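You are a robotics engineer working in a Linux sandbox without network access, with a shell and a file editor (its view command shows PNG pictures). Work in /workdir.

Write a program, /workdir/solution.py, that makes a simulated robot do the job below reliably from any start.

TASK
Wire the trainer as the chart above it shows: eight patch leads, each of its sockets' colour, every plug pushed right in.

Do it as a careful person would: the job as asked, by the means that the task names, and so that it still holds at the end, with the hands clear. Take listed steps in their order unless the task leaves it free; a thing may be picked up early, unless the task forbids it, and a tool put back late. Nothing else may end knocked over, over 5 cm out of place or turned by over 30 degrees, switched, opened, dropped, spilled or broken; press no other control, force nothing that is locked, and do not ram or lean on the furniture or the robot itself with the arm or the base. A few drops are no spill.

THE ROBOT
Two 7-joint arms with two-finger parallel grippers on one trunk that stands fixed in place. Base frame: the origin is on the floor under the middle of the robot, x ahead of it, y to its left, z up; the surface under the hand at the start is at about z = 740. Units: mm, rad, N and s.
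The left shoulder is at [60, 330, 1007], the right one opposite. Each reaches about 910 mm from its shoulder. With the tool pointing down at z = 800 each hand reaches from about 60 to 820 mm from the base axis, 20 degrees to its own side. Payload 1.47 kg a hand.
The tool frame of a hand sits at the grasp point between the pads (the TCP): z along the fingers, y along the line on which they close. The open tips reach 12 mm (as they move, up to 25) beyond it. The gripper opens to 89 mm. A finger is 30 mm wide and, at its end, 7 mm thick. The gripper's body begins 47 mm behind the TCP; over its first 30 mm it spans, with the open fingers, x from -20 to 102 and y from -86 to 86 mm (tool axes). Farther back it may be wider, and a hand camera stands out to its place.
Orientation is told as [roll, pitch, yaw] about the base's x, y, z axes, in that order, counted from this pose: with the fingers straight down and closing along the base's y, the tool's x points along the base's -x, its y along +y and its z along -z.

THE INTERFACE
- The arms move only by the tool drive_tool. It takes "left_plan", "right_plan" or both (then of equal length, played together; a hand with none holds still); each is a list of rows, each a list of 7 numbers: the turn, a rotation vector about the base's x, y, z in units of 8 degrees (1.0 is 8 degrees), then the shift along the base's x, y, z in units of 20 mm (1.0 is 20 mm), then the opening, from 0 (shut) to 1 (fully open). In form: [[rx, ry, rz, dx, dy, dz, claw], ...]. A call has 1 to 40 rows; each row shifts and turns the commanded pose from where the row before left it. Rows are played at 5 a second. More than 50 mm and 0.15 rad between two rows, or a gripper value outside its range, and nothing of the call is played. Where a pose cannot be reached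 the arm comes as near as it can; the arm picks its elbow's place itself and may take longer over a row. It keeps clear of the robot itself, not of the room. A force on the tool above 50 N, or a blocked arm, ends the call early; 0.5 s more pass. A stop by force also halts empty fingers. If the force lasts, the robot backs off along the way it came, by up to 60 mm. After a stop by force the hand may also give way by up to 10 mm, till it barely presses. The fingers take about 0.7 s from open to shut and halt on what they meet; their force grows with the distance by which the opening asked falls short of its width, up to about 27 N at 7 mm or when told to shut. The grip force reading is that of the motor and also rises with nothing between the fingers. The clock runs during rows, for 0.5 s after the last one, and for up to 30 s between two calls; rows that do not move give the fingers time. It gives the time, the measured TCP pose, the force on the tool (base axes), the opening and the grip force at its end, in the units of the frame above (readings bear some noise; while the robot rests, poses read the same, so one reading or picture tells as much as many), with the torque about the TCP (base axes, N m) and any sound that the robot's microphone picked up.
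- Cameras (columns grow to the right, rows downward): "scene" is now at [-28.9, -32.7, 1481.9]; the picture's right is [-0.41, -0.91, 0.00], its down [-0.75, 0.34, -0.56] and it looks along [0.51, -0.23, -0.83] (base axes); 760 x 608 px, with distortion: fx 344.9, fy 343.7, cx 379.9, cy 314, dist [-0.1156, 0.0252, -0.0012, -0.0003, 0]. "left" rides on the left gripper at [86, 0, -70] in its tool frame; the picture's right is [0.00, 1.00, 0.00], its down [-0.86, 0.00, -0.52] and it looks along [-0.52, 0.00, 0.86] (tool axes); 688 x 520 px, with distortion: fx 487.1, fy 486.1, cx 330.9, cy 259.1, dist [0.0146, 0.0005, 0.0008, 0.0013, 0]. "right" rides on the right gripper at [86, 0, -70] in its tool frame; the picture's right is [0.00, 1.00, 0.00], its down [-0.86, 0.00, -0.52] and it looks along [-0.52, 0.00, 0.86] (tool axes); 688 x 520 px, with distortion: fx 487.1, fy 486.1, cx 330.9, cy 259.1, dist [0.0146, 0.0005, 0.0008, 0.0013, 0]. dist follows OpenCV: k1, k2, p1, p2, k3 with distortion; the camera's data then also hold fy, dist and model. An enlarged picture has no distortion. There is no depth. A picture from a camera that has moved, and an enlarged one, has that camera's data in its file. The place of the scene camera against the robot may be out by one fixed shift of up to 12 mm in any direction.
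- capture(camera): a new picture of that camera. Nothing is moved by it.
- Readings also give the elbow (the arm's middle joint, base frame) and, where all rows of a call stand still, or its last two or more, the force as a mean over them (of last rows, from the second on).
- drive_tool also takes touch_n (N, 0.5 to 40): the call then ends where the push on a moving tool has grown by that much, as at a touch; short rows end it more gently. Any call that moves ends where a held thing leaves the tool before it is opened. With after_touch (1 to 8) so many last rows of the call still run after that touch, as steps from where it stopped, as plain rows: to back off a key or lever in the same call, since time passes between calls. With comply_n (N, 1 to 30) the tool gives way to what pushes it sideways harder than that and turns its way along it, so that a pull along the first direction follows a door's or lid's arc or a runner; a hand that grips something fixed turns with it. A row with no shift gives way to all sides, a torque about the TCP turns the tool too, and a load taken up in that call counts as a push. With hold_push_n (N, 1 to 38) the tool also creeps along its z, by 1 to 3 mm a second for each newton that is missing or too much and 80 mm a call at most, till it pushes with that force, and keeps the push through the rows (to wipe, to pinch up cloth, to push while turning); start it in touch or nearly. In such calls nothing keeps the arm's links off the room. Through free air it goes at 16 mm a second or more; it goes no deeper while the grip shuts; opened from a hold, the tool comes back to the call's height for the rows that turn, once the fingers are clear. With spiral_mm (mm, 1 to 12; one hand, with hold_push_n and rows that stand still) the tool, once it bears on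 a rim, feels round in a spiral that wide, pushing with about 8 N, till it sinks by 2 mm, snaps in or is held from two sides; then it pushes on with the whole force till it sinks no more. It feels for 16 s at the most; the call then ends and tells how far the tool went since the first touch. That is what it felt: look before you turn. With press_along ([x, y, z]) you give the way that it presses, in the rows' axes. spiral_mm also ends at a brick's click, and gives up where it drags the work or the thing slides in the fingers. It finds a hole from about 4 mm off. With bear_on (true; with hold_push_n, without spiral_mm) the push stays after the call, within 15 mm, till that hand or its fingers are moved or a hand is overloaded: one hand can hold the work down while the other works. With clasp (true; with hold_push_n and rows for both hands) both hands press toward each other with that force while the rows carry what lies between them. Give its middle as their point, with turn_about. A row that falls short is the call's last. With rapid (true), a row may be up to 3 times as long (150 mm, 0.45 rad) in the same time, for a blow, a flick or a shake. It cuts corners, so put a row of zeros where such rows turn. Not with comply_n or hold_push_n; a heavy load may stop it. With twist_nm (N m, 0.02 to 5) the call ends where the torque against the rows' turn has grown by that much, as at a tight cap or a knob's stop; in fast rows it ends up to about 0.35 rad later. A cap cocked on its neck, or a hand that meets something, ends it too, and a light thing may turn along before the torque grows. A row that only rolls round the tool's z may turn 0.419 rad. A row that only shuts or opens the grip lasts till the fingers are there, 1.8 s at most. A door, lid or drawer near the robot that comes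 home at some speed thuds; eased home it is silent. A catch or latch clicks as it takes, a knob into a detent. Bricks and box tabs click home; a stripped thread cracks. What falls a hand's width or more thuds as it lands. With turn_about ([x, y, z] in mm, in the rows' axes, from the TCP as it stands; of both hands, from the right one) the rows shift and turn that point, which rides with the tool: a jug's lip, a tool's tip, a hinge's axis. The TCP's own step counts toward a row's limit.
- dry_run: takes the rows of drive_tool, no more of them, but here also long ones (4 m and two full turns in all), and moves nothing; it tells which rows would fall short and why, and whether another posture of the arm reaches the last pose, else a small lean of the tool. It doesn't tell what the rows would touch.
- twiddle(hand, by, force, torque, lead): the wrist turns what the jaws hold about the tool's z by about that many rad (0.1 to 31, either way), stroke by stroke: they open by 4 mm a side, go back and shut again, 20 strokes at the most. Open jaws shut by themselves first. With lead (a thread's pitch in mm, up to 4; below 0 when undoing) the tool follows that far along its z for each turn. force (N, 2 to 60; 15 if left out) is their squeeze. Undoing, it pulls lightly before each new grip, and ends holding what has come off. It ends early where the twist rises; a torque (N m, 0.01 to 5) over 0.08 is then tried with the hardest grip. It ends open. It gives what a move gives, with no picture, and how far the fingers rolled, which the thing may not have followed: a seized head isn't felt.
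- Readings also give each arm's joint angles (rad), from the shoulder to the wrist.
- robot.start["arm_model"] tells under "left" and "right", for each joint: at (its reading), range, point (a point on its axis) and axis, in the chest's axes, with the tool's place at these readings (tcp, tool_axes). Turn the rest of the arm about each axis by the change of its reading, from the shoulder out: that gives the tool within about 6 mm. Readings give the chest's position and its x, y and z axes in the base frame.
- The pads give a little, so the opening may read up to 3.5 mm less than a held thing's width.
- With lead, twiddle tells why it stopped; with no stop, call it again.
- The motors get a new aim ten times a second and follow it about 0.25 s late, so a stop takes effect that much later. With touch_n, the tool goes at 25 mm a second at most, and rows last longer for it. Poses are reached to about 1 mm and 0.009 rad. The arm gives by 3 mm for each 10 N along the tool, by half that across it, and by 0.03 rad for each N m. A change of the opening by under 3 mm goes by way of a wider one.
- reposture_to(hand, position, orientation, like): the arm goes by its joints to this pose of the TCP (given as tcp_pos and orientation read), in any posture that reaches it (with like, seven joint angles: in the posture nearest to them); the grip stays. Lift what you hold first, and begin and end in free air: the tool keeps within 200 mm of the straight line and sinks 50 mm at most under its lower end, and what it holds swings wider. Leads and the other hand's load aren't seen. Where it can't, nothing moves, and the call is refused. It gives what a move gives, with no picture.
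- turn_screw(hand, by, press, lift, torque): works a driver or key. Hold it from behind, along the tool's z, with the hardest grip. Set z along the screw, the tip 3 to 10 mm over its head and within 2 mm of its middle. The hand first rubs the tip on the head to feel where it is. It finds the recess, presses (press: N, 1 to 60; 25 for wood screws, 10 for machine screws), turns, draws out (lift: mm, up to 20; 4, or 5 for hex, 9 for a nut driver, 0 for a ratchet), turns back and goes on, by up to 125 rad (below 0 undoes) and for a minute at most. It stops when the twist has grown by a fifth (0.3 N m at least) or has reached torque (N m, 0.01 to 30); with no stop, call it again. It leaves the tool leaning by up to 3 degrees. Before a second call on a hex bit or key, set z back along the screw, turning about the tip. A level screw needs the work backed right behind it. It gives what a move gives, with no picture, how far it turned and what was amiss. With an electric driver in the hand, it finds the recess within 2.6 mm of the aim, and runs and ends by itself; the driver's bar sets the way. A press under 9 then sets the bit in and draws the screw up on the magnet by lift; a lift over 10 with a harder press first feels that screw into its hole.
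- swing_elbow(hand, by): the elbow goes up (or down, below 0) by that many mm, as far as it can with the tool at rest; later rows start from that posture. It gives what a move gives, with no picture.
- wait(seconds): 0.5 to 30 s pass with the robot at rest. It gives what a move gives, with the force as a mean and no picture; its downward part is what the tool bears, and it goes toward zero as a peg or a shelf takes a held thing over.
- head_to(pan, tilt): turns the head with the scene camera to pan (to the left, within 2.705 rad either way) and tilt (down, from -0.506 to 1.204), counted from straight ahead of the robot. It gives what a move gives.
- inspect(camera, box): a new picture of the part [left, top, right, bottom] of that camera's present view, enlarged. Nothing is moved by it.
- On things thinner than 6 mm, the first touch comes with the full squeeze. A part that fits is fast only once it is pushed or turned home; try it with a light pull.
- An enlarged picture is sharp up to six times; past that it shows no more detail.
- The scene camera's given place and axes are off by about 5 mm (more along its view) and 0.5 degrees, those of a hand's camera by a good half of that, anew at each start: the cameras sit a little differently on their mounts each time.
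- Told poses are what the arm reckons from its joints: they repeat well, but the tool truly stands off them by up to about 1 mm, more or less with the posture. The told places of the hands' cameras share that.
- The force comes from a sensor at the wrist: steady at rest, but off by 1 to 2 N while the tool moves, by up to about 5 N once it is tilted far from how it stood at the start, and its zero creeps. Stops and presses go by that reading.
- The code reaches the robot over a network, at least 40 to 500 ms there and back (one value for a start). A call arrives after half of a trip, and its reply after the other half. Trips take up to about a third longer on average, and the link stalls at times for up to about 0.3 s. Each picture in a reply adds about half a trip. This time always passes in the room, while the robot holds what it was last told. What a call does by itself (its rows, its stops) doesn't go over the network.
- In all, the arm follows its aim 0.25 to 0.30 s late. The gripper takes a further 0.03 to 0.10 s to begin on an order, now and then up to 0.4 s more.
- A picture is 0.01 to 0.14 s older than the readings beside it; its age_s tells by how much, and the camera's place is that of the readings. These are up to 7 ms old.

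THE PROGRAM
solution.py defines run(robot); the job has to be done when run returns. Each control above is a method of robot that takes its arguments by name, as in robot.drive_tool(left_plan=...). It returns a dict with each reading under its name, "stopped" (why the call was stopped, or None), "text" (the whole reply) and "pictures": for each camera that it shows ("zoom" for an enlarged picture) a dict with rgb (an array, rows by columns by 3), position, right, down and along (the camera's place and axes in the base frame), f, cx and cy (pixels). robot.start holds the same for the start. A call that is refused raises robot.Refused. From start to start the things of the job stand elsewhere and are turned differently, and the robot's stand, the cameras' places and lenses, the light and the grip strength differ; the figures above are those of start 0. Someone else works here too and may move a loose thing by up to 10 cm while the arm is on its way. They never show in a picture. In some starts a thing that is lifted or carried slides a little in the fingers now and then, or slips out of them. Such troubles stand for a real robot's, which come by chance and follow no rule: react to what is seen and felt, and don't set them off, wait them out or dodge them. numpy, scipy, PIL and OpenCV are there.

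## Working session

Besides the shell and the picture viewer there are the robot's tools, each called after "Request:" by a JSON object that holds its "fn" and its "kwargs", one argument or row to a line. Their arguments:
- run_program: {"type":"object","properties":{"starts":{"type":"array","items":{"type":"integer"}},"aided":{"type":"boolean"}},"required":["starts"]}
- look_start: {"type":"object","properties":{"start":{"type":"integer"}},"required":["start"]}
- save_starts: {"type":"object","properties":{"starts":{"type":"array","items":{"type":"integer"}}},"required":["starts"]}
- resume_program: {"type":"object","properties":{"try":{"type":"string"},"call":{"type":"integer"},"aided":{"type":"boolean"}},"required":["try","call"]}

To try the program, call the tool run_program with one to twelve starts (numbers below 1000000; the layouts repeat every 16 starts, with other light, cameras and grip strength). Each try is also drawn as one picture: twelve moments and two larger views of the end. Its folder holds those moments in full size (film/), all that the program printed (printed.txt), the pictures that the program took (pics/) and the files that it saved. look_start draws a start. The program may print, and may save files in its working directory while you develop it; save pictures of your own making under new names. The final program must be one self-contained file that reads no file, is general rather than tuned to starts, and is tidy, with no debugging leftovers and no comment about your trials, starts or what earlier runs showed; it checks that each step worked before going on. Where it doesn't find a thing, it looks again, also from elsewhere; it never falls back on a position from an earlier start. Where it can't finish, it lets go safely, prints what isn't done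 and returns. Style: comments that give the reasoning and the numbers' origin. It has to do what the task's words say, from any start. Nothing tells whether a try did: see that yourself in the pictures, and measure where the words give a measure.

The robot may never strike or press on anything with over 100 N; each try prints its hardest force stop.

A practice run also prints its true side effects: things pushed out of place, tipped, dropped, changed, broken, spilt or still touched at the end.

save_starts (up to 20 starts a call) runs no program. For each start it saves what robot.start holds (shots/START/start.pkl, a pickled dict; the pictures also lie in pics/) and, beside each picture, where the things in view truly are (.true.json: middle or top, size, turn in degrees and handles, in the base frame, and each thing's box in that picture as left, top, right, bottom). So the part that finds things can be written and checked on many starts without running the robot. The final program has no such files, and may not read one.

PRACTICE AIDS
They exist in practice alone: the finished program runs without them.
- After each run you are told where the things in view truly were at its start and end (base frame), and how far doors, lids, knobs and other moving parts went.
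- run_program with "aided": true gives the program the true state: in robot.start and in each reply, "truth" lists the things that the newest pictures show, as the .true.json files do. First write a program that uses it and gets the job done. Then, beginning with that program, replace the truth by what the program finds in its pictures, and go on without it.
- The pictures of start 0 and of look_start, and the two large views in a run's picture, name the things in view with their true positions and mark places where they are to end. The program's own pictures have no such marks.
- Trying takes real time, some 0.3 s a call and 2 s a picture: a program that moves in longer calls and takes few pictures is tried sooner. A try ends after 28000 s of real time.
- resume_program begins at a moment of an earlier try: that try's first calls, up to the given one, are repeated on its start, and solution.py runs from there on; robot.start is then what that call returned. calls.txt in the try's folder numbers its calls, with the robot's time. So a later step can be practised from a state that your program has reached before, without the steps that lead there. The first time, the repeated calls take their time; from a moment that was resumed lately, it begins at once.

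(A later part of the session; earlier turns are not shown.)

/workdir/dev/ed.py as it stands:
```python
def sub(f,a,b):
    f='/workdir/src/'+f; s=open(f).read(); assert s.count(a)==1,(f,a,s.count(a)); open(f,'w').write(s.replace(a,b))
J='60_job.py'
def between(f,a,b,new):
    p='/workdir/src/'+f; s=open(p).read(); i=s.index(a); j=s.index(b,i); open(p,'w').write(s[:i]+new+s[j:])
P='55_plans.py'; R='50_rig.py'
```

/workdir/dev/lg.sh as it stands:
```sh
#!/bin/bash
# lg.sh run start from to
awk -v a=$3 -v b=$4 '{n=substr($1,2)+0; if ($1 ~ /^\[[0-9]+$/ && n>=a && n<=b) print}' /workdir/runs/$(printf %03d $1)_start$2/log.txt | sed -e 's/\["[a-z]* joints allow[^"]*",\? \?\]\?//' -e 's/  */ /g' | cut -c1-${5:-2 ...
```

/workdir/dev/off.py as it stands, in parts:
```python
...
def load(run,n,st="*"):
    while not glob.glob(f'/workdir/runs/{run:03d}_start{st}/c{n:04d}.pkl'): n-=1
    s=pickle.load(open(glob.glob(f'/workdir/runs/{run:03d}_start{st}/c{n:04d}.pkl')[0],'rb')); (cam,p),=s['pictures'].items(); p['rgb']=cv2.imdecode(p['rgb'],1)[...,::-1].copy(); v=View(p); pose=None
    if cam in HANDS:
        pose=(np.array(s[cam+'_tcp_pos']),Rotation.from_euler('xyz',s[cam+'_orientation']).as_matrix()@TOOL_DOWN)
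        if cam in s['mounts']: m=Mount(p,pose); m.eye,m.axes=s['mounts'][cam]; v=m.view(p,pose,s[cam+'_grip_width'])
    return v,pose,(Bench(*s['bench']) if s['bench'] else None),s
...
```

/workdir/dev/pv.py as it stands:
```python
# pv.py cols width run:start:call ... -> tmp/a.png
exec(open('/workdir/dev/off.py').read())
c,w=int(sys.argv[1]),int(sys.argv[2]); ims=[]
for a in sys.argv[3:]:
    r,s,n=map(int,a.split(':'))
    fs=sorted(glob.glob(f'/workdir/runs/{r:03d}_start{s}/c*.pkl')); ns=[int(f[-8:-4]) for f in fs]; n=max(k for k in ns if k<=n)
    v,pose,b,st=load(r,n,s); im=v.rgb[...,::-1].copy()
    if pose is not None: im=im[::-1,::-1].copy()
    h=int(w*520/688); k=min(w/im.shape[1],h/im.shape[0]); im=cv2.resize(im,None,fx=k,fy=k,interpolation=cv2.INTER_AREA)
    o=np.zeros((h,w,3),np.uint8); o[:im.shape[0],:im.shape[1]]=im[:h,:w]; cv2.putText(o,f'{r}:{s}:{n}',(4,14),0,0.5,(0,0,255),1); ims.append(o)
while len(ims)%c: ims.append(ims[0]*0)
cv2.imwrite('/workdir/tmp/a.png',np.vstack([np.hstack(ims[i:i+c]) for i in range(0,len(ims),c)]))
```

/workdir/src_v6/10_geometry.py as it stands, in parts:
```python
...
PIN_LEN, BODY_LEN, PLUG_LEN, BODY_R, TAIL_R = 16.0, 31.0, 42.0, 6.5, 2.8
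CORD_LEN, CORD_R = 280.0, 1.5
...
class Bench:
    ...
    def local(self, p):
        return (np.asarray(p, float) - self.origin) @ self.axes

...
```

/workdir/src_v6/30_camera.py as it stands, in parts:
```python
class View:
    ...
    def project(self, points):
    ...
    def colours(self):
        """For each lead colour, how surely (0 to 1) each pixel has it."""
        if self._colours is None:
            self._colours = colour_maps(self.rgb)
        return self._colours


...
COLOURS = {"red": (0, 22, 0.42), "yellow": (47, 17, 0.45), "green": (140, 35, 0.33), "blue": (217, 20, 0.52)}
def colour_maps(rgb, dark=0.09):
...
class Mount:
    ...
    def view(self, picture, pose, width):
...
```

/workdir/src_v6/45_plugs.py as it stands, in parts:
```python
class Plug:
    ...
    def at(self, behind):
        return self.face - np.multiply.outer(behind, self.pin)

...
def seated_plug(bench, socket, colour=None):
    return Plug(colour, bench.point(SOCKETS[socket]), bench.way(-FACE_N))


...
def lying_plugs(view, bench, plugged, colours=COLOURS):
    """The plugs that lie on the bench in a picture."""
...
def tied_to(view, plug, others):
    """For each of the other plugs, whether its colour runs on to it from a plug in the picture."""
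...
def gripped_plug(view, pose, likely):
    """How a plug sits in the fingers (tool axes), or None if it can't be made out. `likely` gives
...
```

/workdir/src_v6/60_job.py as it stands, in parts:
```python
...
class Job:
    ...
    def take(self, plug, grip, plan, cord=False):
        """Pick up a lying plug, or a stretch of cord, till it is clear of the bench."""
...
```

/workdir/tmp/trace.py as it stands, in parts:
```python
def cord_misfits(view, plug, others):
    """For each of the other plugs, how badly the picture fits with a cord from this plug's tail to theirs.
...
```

View /workdir/tmp/a.png

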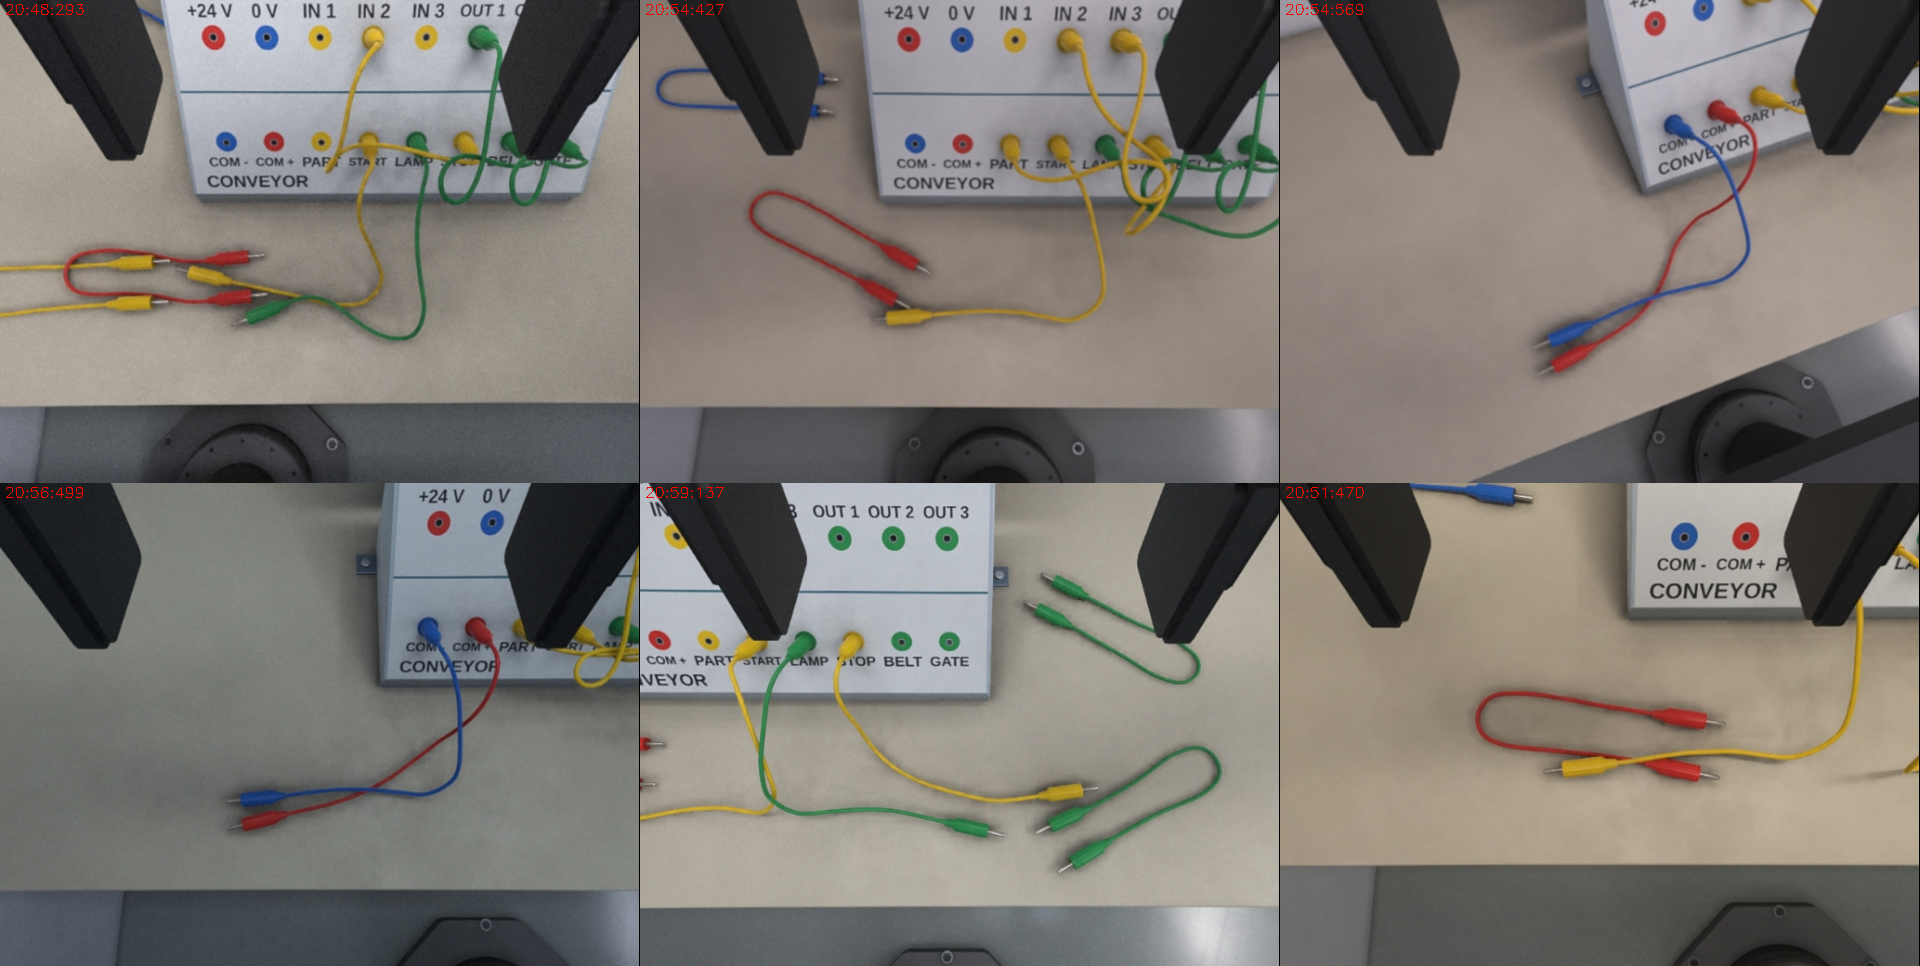

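```bash
cd /workdir && rm -rf src_v6_bak && cat > tmp/p1.py <<'EOF'
exec(open('/workdir/dev/ed.py').read())
V='45_plugs.py'
between(V,'def tied_to(','def gripped_plug(','''def cord_misfits(view, plug, others, least=CORD_LEN / 2):
    """For each of the other plugs, how badly the picture fits with a cord from this plug's tail to theirs
    that looks at least so long: under 10 for one in plain sight, and 99 at the most.

    The best track is sought in steps of 4 mm, over pixels and 32 headings. A step costs where the colour is
    missing, less so if another lead may cover it there, and for a sharp bend: that is what it would take
    to get on to another cord where two cross."""
    own, every = view.colours()[plug.colour], np.max(list(view.colours().values()), axis=0)
    miss = 1 - np.maximum(np.minimum(1.3 * own, 1), 0.75 * cv2.dilate(every - own, np.ones((3, 3))))
    cells = np.argwhere((cv2.erode(miss, np.ones((5, 5))) < 0.6) & (cv2.dilate(own, np.ones((25, 25))) > 0.5)) + 10
    miss = np.pad(miss, 10, constant_values=1)
    index = np.full(miss.shape, len(cells))
    index[tuple(cells.T)] = np.arange(len(cells))
    step = min(4 * view.K[0, 0] / abs((plug.face - view.eye) @ view.axes[:, 2]), 9)
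    ways = np.column_stack([np.sin(np.arange(32) * np.pi / 16), np.cos(np.arange(32) * np.pi / 16)])
    back = [tuple(np.moveaxis(cells - np.rint(share * step * ways).astype(int)[:, None], -1, 0)) for share in (0, 0.5, 1)]
    toll, before = miss[back[0]] + miss[back[1]], index[back[2]] + (len(cells) + 1) * np.arange(32)[:, None]

    def at_tail(plug, outward):
        tail, cone = view.project(plug.at(np.array([PLUG_LEN, PLUG_LEN - 4])))[:, ::-1]
        way = (tail - cone) * outward / step
        return (6 * (np.linalg.norm(way) - ways @ way)[:, None]
                + 1.5 * (np.linalg.norm(cells - 10 - tail, axis=1) / step) ** 2).astype(np.float32)

    costs, best = at_tail(plug, 1), np.inf
    for length in np.arange(4, 1.15 * CORD_LEN, 4):     # a raised cord looks longer
        costs = np.pad(costs, ((0, 0), (0, 1)), constant_values=np.inf)
        for headings, price in ((1, 0.15), (1, 0.75), (2, 2.5)):
            costs = np.minimum(costs, np.minimum(np.roll(costs, headings, 0), np.roll(costs, -headings, 0)) + np.float32(price))
        costs = toll + costs.take(before)
        best = np.minimum(best, costs) if length > least else best
    return [(best + at_tail(other, -1)).min(initial=99) for other in others]


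def cord_overhead(view):
    """Whether a cord runs out of a picture over the camera, where it may hook on. That is across the middle
    of the picture's edge on the gripper's side, and within 60 mm, where a cord looks 25 pixels wide."""
    edge = np.max(list(colour_maps(view.rgb, 0.02).values()), axis=0)[-6:].mean(0)
    return (edge[len(edge) // 5:-len(edge) // 5] > 0.5).sum() > 25


''')
EOF
python tmp/p1.py && cat > tmp/t21.py <<'EOF'
exec(open('/workdir/dev/off.py').read())
for a in sys.argv[1:]:
    r,s,n,col,so=a.split(':'); col={c[0]:c for c in COLOURS}[col]; so=[int(x) for x in so.split(',')]
    v,pose,b,st=load(int(r),int(n),s); ps=[p for p in lying_plugs(v,b,so,[col]) if p.outline>0.5 and b.local(p.face)[0]<-80]
    for k in so:
        t=time.time(); m=cord_misfits(v,seated_plug(b,k,col),ps)
        print(a,k,[(tuple(b.local(p.face)[:2].round().astype(int).tolist()),round(float(x),1)) for p,x in zip(ps,m)],'%.1fs'%(time.time()-t))
EOF
python tmp/t21.py 20:48:293:g:12 20:48:293:y:11 20:54:427:y:11 20:54:569:b:8 20:54:569:r:9 20:59:137:g:12 20:59:137:y:13; grep -n "pull cord" runs/020_start49/log.txt runs/020_start50/log.txt | cut -c1-150
```

```text
20:48:293:g:12 12 [((-181, 132), 3.3)] 0.3s
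20:48:293:y:11 11 [((-136, 187), 6.2), ((-165, 220), 99.0), ((-127, 222), 99.0)] 0.5s
20:54:427:y:11 11 [((-179, 173), 2.1)] 0.5s
20:54:569:b:8 8 [((-170, 317), 3.5)] 0.1s
20:54:569:r:9 9 [((-192, 321), 6.2)] 0.2s
20:59:137:g:12 12 [((-221, -256), 99.0), ((-189, -237), 99.0), ((-194, -182), 2.2)] 0.5s
20:59:137:y:13 13 [((-156, -268), 1.7)] 0.3s
runs/020_start49/log.txt:195:[134 276s 454r] pull cord yellow [-169.   -34.     1.5] to [-225.  -160.     6.5] [-0. -1.  0.] (90, 0, np.int64(0), 26.0
runs/020_start49/log.txt:227:[155 316s 515r] pull cord yellow [-170.  -147.     1.5] to [-225.     9.     6.5] [0. 1. 0.] (90, 0, np.int64(0), 26.0) 0
runs/020_start49/log.txt:257:[174 360s 589r] pull cord yellow [-221.   -73.     1.5] to [-180.  -160.     6.5] [-0. -1.  0.] (90, 0, np.int64(0), 26.0
runs/020_start49/log.txt:280:[188 387s 625r] pull cord yellow [-220.   -72.     1.5] to [-225.    34.     6.5] [0. 1. 0.] (90, 0, np.int64(0), 26.0) 0
runs/020_start49/log.txt:303:[202 408s 653r] pull cord yellow [-191.   -71.     1.5] to [-201.   -154.37    6.5 ] [-0.5  -0.87  0.  ] (90, 0, np.int64
runs/020_start50/log.txt:392:[267 545s 894r] pull cord green [-188.  -141.     1.5] to [-150.  -177.     6.5] [ 0. -1.  0.] (75, 0, np.int64(-12), 26.
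runs/020_start50/log.txt:538:[361 752s 1331r] pull cord green [-165.   -79.     1.5] to [-205.87 -200.57    6.5 ] [-0.26 -0.97  0.  ] (75, 0, np.int64
runs/020_start50/log.txt:577:[384 788s 1389r] pull cord green [-165.   -78.     1.5] to [-205.87 -200.57    6.5 ] [-0.26 -0.97  0.  ] (105, 0, np.int6
runs/020_start50/log.txt:657:[436 894s 1559r] pull cord green [-163.  -150.     1.5] to [-165.    -8.     6.5] [-0.  1.  0.] (60, 0, np.int64(-12), 26
runs/020_start50/log.txt:1131:[754 1542s 2681r] pull cord green [-196.    14.     1.5] to [-195.  -118.     6.5] [ 0. -1.  0.] (90, 0, np.int64(0), 26
runs/020_start50/log.txt:1184:[791 1621s 2799r] pull cord green [-215.   -28.     1.5] to [-210.    76.     6.5] [-0.  1.  0.] (90, 0, np.int64(0), 26
```

```bash
cd /workdir && python tmp/t21.py 20:49:133:y:11,13 20:49:154:y:11,13 20:49:173:y:11,13 20:49:187:y:11,13 20:49:201:y:11,13 20:50:266:g:12,14 20:50:360:g:12,14 20:50:435:g:12,14 20:50:753:g:12,14; python dev/pv.py 3 640 20:49:133 20:49:154 20:49:173 20:50:266 20:50:360 20:50:435
```

```text
20:49:133:y:11,13 11 [((-176, -198), 9.3), ((-155, -130), 4.6)] 0.4s
20:49:133:y:11,13 13 [((-176, -198), 2.2), ((-155, -130), 2.3)] 0.3s
20:49:154:y:11,13 11 [((-180, -206), 29.6), ((-209, -130), 3.0)] 0.4s
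20:49:154:y:11,13 13 [((-180, -206), 2.2), ((-209, -130), 5.3)] 0.4s
20:49:173:y:11,13 11 [((-228, -124), 4.6), ((-210, -118), 3.6)] 0.3s
20:49:173:y:11,13 13 [((-228, -124), 2.4), ((-210, -118), 2.3)] 0.4s
20:49:187:y:11,13 11 [((-210, -118), 3.6), ((-228, -124), 4.5)] 0.3s
20:49:187:y:11,13 13 [((-210, -118), 2.6), ((-228, -124), 2.7)] 0.3s
20:49:201:y:11,13 11 [((-209, -118), 3.5), ((-227, -124), 4.6)] 0.4s
20:49:201:y:11,13 13 [((-209, -118), 2.6), ((-227, -124), 2.7)] 0.4s
20:50:266:g:12,14 12 [((-201, -189), 3.3)] 0.3s
20:50:266:g:12,14 14 [((-201, -189), 52.2)] 0.3s
20:50:360:g:12,14 12 [((-145, -199), 3.0)] 0.4s
20:50:360:g:12,14 14 [((-145, -199), 11.8)] 0.4s
20:50:435:g:12,14 12 [((-151, -258), 3.7)] 0.4s
20:50:435:g:12,14 14 [((-151, -258), 25.7)] 0.4s
20:50:753:g:12,14 12 [((-184, 64), 7.0)] 0.4s
20:50:753:g:12,14 14 [((-184, 64), 14.7)] 0.5s
```

View /workdir/tmp/a.png

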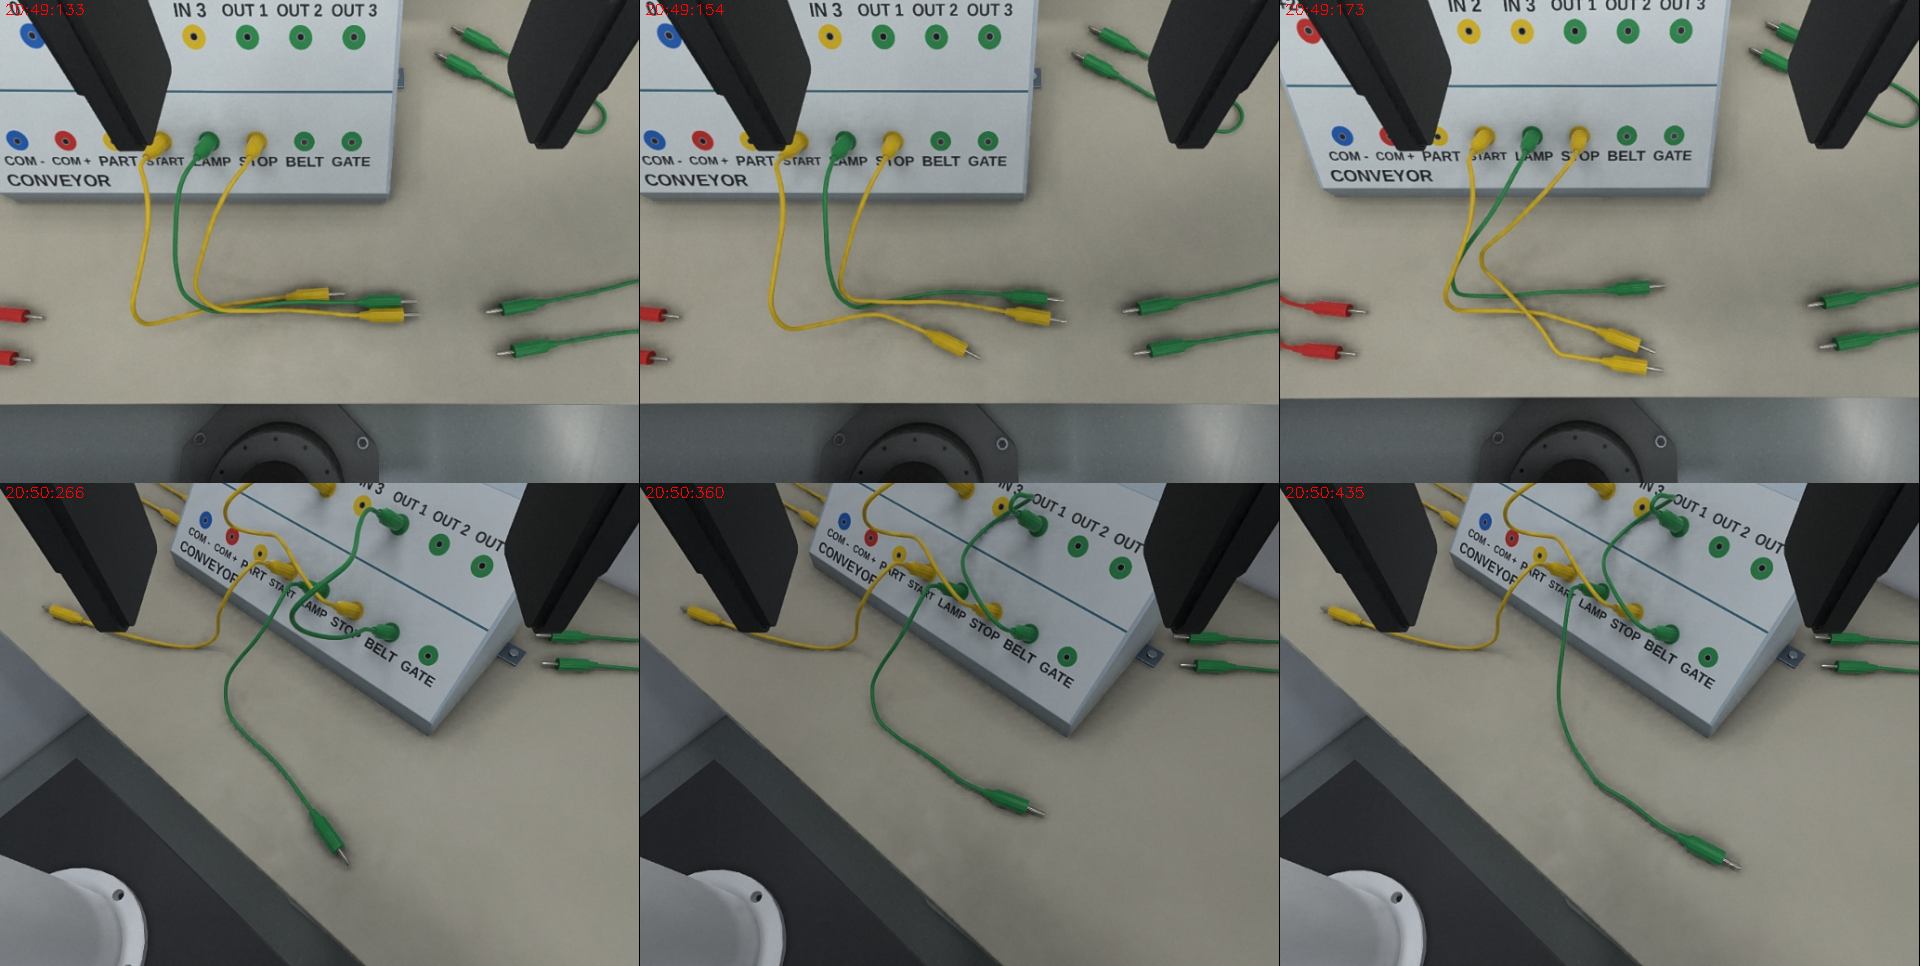

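```bash
cd /workdir && cat dev/feas.py | head -40; cat dev/lanes.py; dev/lg.sh 20 49 1 126 220 | grep -E "survey|lay|way in|===|free plug "
```

```text
exec(open('/workdir/dev/off.py').read())
B=pickle.load(open('/workdir/tmp/benches.pkl','rb')); P=pickle.load(open('/workdir/tmp/plugs.pkl','rb'))
PAIRS=[(0,9),(1,8),(2,11),(3,13),(4,10),(5,14),(6,15),(7,12)]
def fake(s):
    st=start(s); _R=Rig.__init__; Rig.__init__=lambda *a:None; job=Job(None); Rig.__init__=_R; rig=job.rig
    rig.now=dict(st); rig.arms={h:Arm(st,h) for h in HANDS}; rig.parked=set(); rig.cords=np.zeros((0,4)); rig.bench=Bench([*B[s][0][:2],740],B[s][1]); rig.aim={}
    job.colours=cols; job.leads=[Lead(u,l,cols[l]) for u,l in PAIRS]
    plugs=[Plug(*p) for side in P[s] for p in side]
    job.litter.plugs=plugs
    for p in plugs:
        m=min((q for q in plugs if q is not p and q.colour==p.colour),key=lambda q:abs(np.linalg.norm(q.face-p.face)-38)+50*(1-q.pin@p.pin))
        pts=np.vstack([p.at(np.arange(-10,150,1.0)),np.linspace(p.at(150),m.at(150),40)])
        for o in (-2,0,2): job.litter.maps[p.colour][job.litter.index(job.bench,pts+[o,0,0])]=True
    return job
exec(open('/workdir/dev/feas.py').read())
DEV['file']='/dev/null'
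ims=[]
C={'red':(0,0,255),'green':(0,160,0),'yellow':(0,200,220),'blue':(255,0,0)}
for s in map(int,sys.argv[2:]):
    job=fake(s); b=job.bench; out=[]; t=time.time()
    job.change_grip=job.take=job.go=job.put_down=job.carry=lambda *a,**k:None; job.rig.aim={h:(np.zeros(3),np.eye(3)) for h in HANDS}
    P2=lambda p:(int(450-b.local(p)[1]),int(200-b.local(p)[0]))
    im=np.full((460,900,3),255,np.uint8); cv2.rectangle(im,(450-184,80),(450+184,268),(128,128,128),1); cv2.line(im,(0,455),(900,455),(0,0,0))
    for c,m in job.litter.maps.items():
        for q in job.litter.cells[m]: cv2.circle(im,P2(b.point(q)),1,C[c])
    for p in job.litter.plugs: cv2.line(im,P2(p.at(5)),P2(p.at(28)),C[p.colour],12)
    drawn={}; W=lambda w:f"{w.hand[0].upper()}{w.azimuth}({w.cost:.0f})"
    while job.next_lead():
        lead=job.next_lead(); upper,lower=lead.upper,lead.lower
        if job.anchor(lead) is not None:
            ways=job.ways_in(upper); f0=lead.free; L0=job.litter; c=job.take_as_it_lies(f0,ways,lower)
            if c: out.append(f"T{upper}:{W(c[1])}")
            else:
                berths=job.berths(lead,job.litter.without(b,f0,0)); c=job.take_by_berth(lead,ways,berths)
                if c: out.append(f"T{upper}:[berth {W(c[1])} {np.round(b.local(f0.face)[:2])}->{np.round(b.local(c[0].face)[:2])}]".replace(". ",",").replace(".","").replace(" ","")); cv2.line(im,P2(c[0].at(0)),P2(c[0].at(42)),(0,0,0),2)
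                else:
                    r=job.move_plug(f0,berths,lambda p: any(job.plan_carrying(p,w,lower).cost<6 for w in ways))
                    out.append(f"T{upper}:[MOVE {np.round(b.local(f0.face)[:2])}->{r and np.round(b.local(r.face)[:2])}]")
                lead.free=f0; job.litter=L0
            job.litter.maps[lead.colour][drawn[lower]]=False; job.litter.plugs=[p for p in job.litter.plugs if p is not lead.free]; job.set_plugged(job.plugged|{upper}); continue
        try: ways=job.ways_in(lower)
        except Setback: ways=[]
        second=job.ways_in(upper)
        c=sorted([p for p in job.litter.plugs if p.colour==cols[lower] and not job.owned(p) and (job.bench.local(p.face)[1]>0)==(lower<12)],key=job.awkwardness)
        ch=job.choose_laying(lead,c,ways,second); tag=""
        if c and not ch:
            for p in c:
                pl=job.move_plug(p,job.places(p),lambda place: any(job.plan_lead(lead,place,w,second) for w in ways))
                if pl:
                    job.litter=job.litter.without(b,p); ch=job.choose_laying(lead,[pl],ways,second); tag="mv"; cv2.line(im,P2(p.face),P2(pl.face),(128,128,128),1); break
        if ch:
            p,g,w,r=ch; job.litter=job.litter.without(job.bench,p); cv2.putText(im,str(lower),P2(p.at(-25)),0,0.45,(0,0,0),1); lead.free=r.free
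            hd=round(np.degrees(np.arctan2(*(r.lay[0][1]@usual_hold(None).pin)[1::-1])))
            out.append(f"B{lower-8}:{tag}{W(w)}{r.cost:.0f}/{r.plan.cost:.0f}h{hd}"+(f"t{g.twist}" if g.twist else ""))
        else:
            if c: job.litter=job.litter.without(job.bench,c[0])
            lead.free=job.lanes(lead,ways[0],job.litter)[0][1]; out.append(f"B{lower-8}:NONE({len(c)};{','.join(map(W,ways))})")
        f=lead.free; line=lead_line(b,lower,f); pts=np.vstack([np.linspace(u,v,12) for u,v in zip(line,line[1:])])
        drawn[lower]=job.litter.index(b,pts); job.litter.maps[lead.colour][drawn[lower]]=True
        cv2.line(im,P2(f.at(0)),P2(f.at(42)),(255,0,255),3); cv2.polylines(im,[np.array([P2(q) for q in line])],False,(255,0,255),1); cv2.putText(im,f"{lower}",P2(f.at(0)),0,0.45,(255,0,255),1)
        job.begun.append(lead); job.litter.plugs.append(f); job.set_plugged(job.plugged|{lower})
    print(s," ".join(out),f"{time.time()-t:.0f}s",flush=True)
    cv2.putText(im,str(s),(60,130),0,1,(0,0,0),2); ims.append(im[100:,50:850])
cv2.imwrite('/workdir/tmp/'+sys.argv[1],np.vstack([np.hstack(ims[i:i+2]) for i in range(0,len(ims),2)]))
[15 28s 42r] survey [-80 230] r(-180,151) 0.95 c0/0 r(-217,155) 0.95 c0/0 y(-11,210) 0.95 c0/0 y(-215,227) 0.90 c0/0 y(-178,233) 0.89 c31/0 y(-48,204) 0.95 c0/0 b(98,241) 0.90 c0/0 b(68,264) 0.93 c0/0
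[15 28s 42r] === lead 2 11 None
[15 28s 42r] way in 11 left (np.float64(0.2), 80)
[15 28s 42r] way in 11 right (np.float64(0.0), -80)
[15 28s 43r] way in 2 left (np.float64(0.1), 33)
[15 28s 43r] way in 2 right (np.float64(0.1), -33)
[19 34s 50r] survey [-40. 290.] r(-179,151) 0.94 c0/0 r(-217,155) 0.93 c0/0 y(-10,210) 0.96 c0/0 y(-215,226) 0.93 c0/0 y(-178,232) 0.89 c31/0 y(-48,204) 0.96 c0/0 b(98,241) 0.97 c0/0 b(69,264) 0.97 c0/0
[19 34s 65r] lay [-48.05 204.25 6.5 ] 8.1 [-175.87 -179.57 6.5 ] [-0.26 -0.97 0. ] heading [-0. -1. 0.]
[53 120s 192r] survey [-137. -113.] y(-158,-129) 0.89 c0/0 g(-89,-202) 0.84 c0/0 g(-126,-201) 0.88 c0/0 g(-170,-287) 0.85 c0/0 g(-208,-294) 0.84 c0/0
[53 120s 192r] free plug doubts [11] [[134.0]]
[53 120s 192r] free plug 11 [-158.33 -129.42 6.5 ] [ 0.12 -0.99 0. ] expected [-175.87 -179.57 6.5 ] [-0.26 -0.97 0. ]
[55 120s 195r] === lead 7 12 None
[55 120s 195r] way in 12 left (np.float64(2.7), 33)
[55 120s 195r] way in 12 right (np.float64(0.0), -80)
[55 120s 195r] way in 7 left (np.float64(0.1), 33)
[55 120s 196r] way in 7 right (np.float64(0.1), -33)
[59 127s 202r] survey [ -40. -290.] y(-7,-264) 0.94 c0/0 y(-157,-130) 0.90 c0/0 y(-45,-265) 0.94 c0/0 g(128,-275) 0.97 c0/0 g(-88,-202) 0.95 c0/0 g(-126,-202) 0.97 c0/0 g(96,-255) 0.97 c0/0 g(-170,-287) 0.93 c0/0 g(-207,
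[59 127s 203r] lay [-126.02 -202.04 6.5 ] 5.8 [-195. -223. 6.5] [-0. -1. 0.] heading [0.71 0.71 0. ]
[91 195s 322r] survey [-150. -156.] y(-45,-262) 0.80 c0/0 y(-157,-130) 0.49 c73/0 y(-7,-297) 0.69 c0/0 g(-165,-196) 0.95 c0/0 g(-208,-294) 0.84 c0/0 g(-171,-287) 0.85 c0/0
[91 195s 322r] free plug doubts [12] [[115.0, 300.0, 300.0]]
[91 195s 322r] free plug 12 [-165.61 -196.16 6.5 ] [ 0.01 -1. 0. ] expected [-195. -223. 6.5] [-0. -1. 0.]
[92 195s 324r] === lead 3 13 None
[92 195s 324r] way in 13 left (np.float64(2.7), 33)
[92 195s 324r] way in 13 right (np.float64(0.0), -80)
[92 195s 324r] way in 3 left (np.float64(0.1), 33)
[92 195s 324r] way in 3 right (np.float64(0.1), -33)
[96 201s 331r] survey [ -40. -290.] y(-6,-264) 0.95 c0/0 y(-44,-265) 0.94 c0/0 y(-155,-130) 0.68 c64/0 g(129,-275) 0.97 c0/0 g(96,-255) 0.97 c0/0 g(-163,-196) 0.93 c0/0 g(-169,-287) 0.93 c0/0 g(-207,-294) 0.90 c0/0
[96 201s 332r] lay [ -44.68 -265.18 6.5 ] 8.5 [-195. -235. 6.5] [-0. -1. 0.] heading [0.71 0.71 0. ]
[125 263s 437r] === lead 3 13 13
```

```bash
cd /workdir && cat > tmp/t24.py <<'EOF'
import re,glob,numpy as np
rows=[]
for d in sorted(glob.glob('/workdir/runs/020_start*')+glob.glob('/workdir/runs/018_start*')):
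    last=None; sl=None; w=None; op=None
    for l in open(d+'/log.txt'):
        t=l.split('] ',1)[-1]
        if t.startswith('take '): sl=re.search(r'slant=([\d.]+)',t).group(1); last=None; nf=0
        if t.startswith('change grip'): sl='60c'; last=None; nf=0
        if t.startswith('at hand'): last=[float(x) for x in re.findall(r'-?[\d.]+',t)]; n=l.split()[0]; k=0; continue
        if t.startswith('follow'): last=None; nf+=1
        if last and 'drive_tool' in t:
            w=float(re.search(r' w ([\d.]+)',t).group(1))
            if sl.startswith('60'): rows.append((last[0],last[1],last[2],last[3],w,sl,nf,d[-11:]+n))
            last=None
for lo,hi in ((-20,-5),(-5,-2),(-2,0),(0,2),(2,3),(3,4),(4,5),(5,7)):
    r=[x for x in rows if lo<=x[0]<hi and x[3]>0.55]; bad=[x for x in r if not 11.2<x[4]<14]
    print(lo,hi,len(r),len(bad),[(x[0],x[2],x[4],x[5],x[6],x[7]) for x in bad])
r=[x for x in rows if x[3]<=0.55]; print('unseen',len(r),[(x[4],x[7]) for x in r])
EOF
python tmp/t24.py
```

```text
-20 -5 12 7 [(-19.4, -6.0, 18.9, '60c', 0, '018_start36[153'), (-18.3, 0.0, 18.8, '60c', 0, '018_start38[206'), (-18.9, -7.0, 18.9, '60c', 0, '018_start40[235'), (-20.0, -7.0, 18.9, '60c', 0, '018_start40[358'), (-18.6, 6.0, 18.9, '60c', 0, '018_start41[426'), (-18.4, -6.0, 17.9, '60c', 0, '018_start46[362'), (-5.9, -2.0, 4.5, '60c', 2, '020_start50[600')]
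-5 -2 27 0 []
-2 0 48 3 [(-1.0, 12.0, 1.1, '60c', 1, '018_start32[443'), (-1.6, -8.0, 2.5, '60c', 1, '018_start35[759'), (-2.0, 6.0, 2.0, '60c', 2, '020_start53[628')]
0 2 136 8 [(1.2, -12.0, 0.0, '60c', 1, '018_start32[254'), (1.0, -6.0, 1.6, '60c', 2, '018_start32[474'), (0.4, 9.0, 10.0, '60c', 2, '018_start36[562'), (0.0, 6.0, 2.0, '60.0', 1, '018_start36[582'), (0.2, -10.0, 0.0, '60c', 1, '018_start38[253'), (0.4, -8.0, 14.0, '60c', 2, '018_start40[324'), (0.6, 12.0, 9.9, '60c', 0, '018_start43[530'), (1.2, 0.0, 9.9, '60c', 0, '020_start51[541')]
2 3 79 0 []
3 4 56 2 [(3.8, 0.0, 2.9, '60c', 2, '020_start58[392'), (3.3, 5.0, 2.3, '60c', 3, '020_start58[443')]
4 5 43 2 [(4.6, -11.0, 7.5, '60c', 1, '018_start33[533'), (4.1, -1.0, 2.9, '60.0', 1, '020_start58[412')]
5 7 35 1 [(6.3, 6.0, 2.4, '60c', 3, '018_start36[525')]
unseen 15 [(0.0, '018_start33[349'), (0.0, '018_start33[398'), (0.0, '018_start34[459'), (0.0, '018_start34[646'), (14.0, '018_start35[325'), (12.8, '018_start36[422'), (2.7, '018_start36[488'), (13.9, '018_start44[532'), (4.1, '018_start44[690'), (0.0, '018_start44[808'), (12.0, '018_start44[833'), (14.0, '018_start47[361'), (0.0, '020_start50[972'), (12.0, '020_start53[177'), (12.3, '020_start58[465')]
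```

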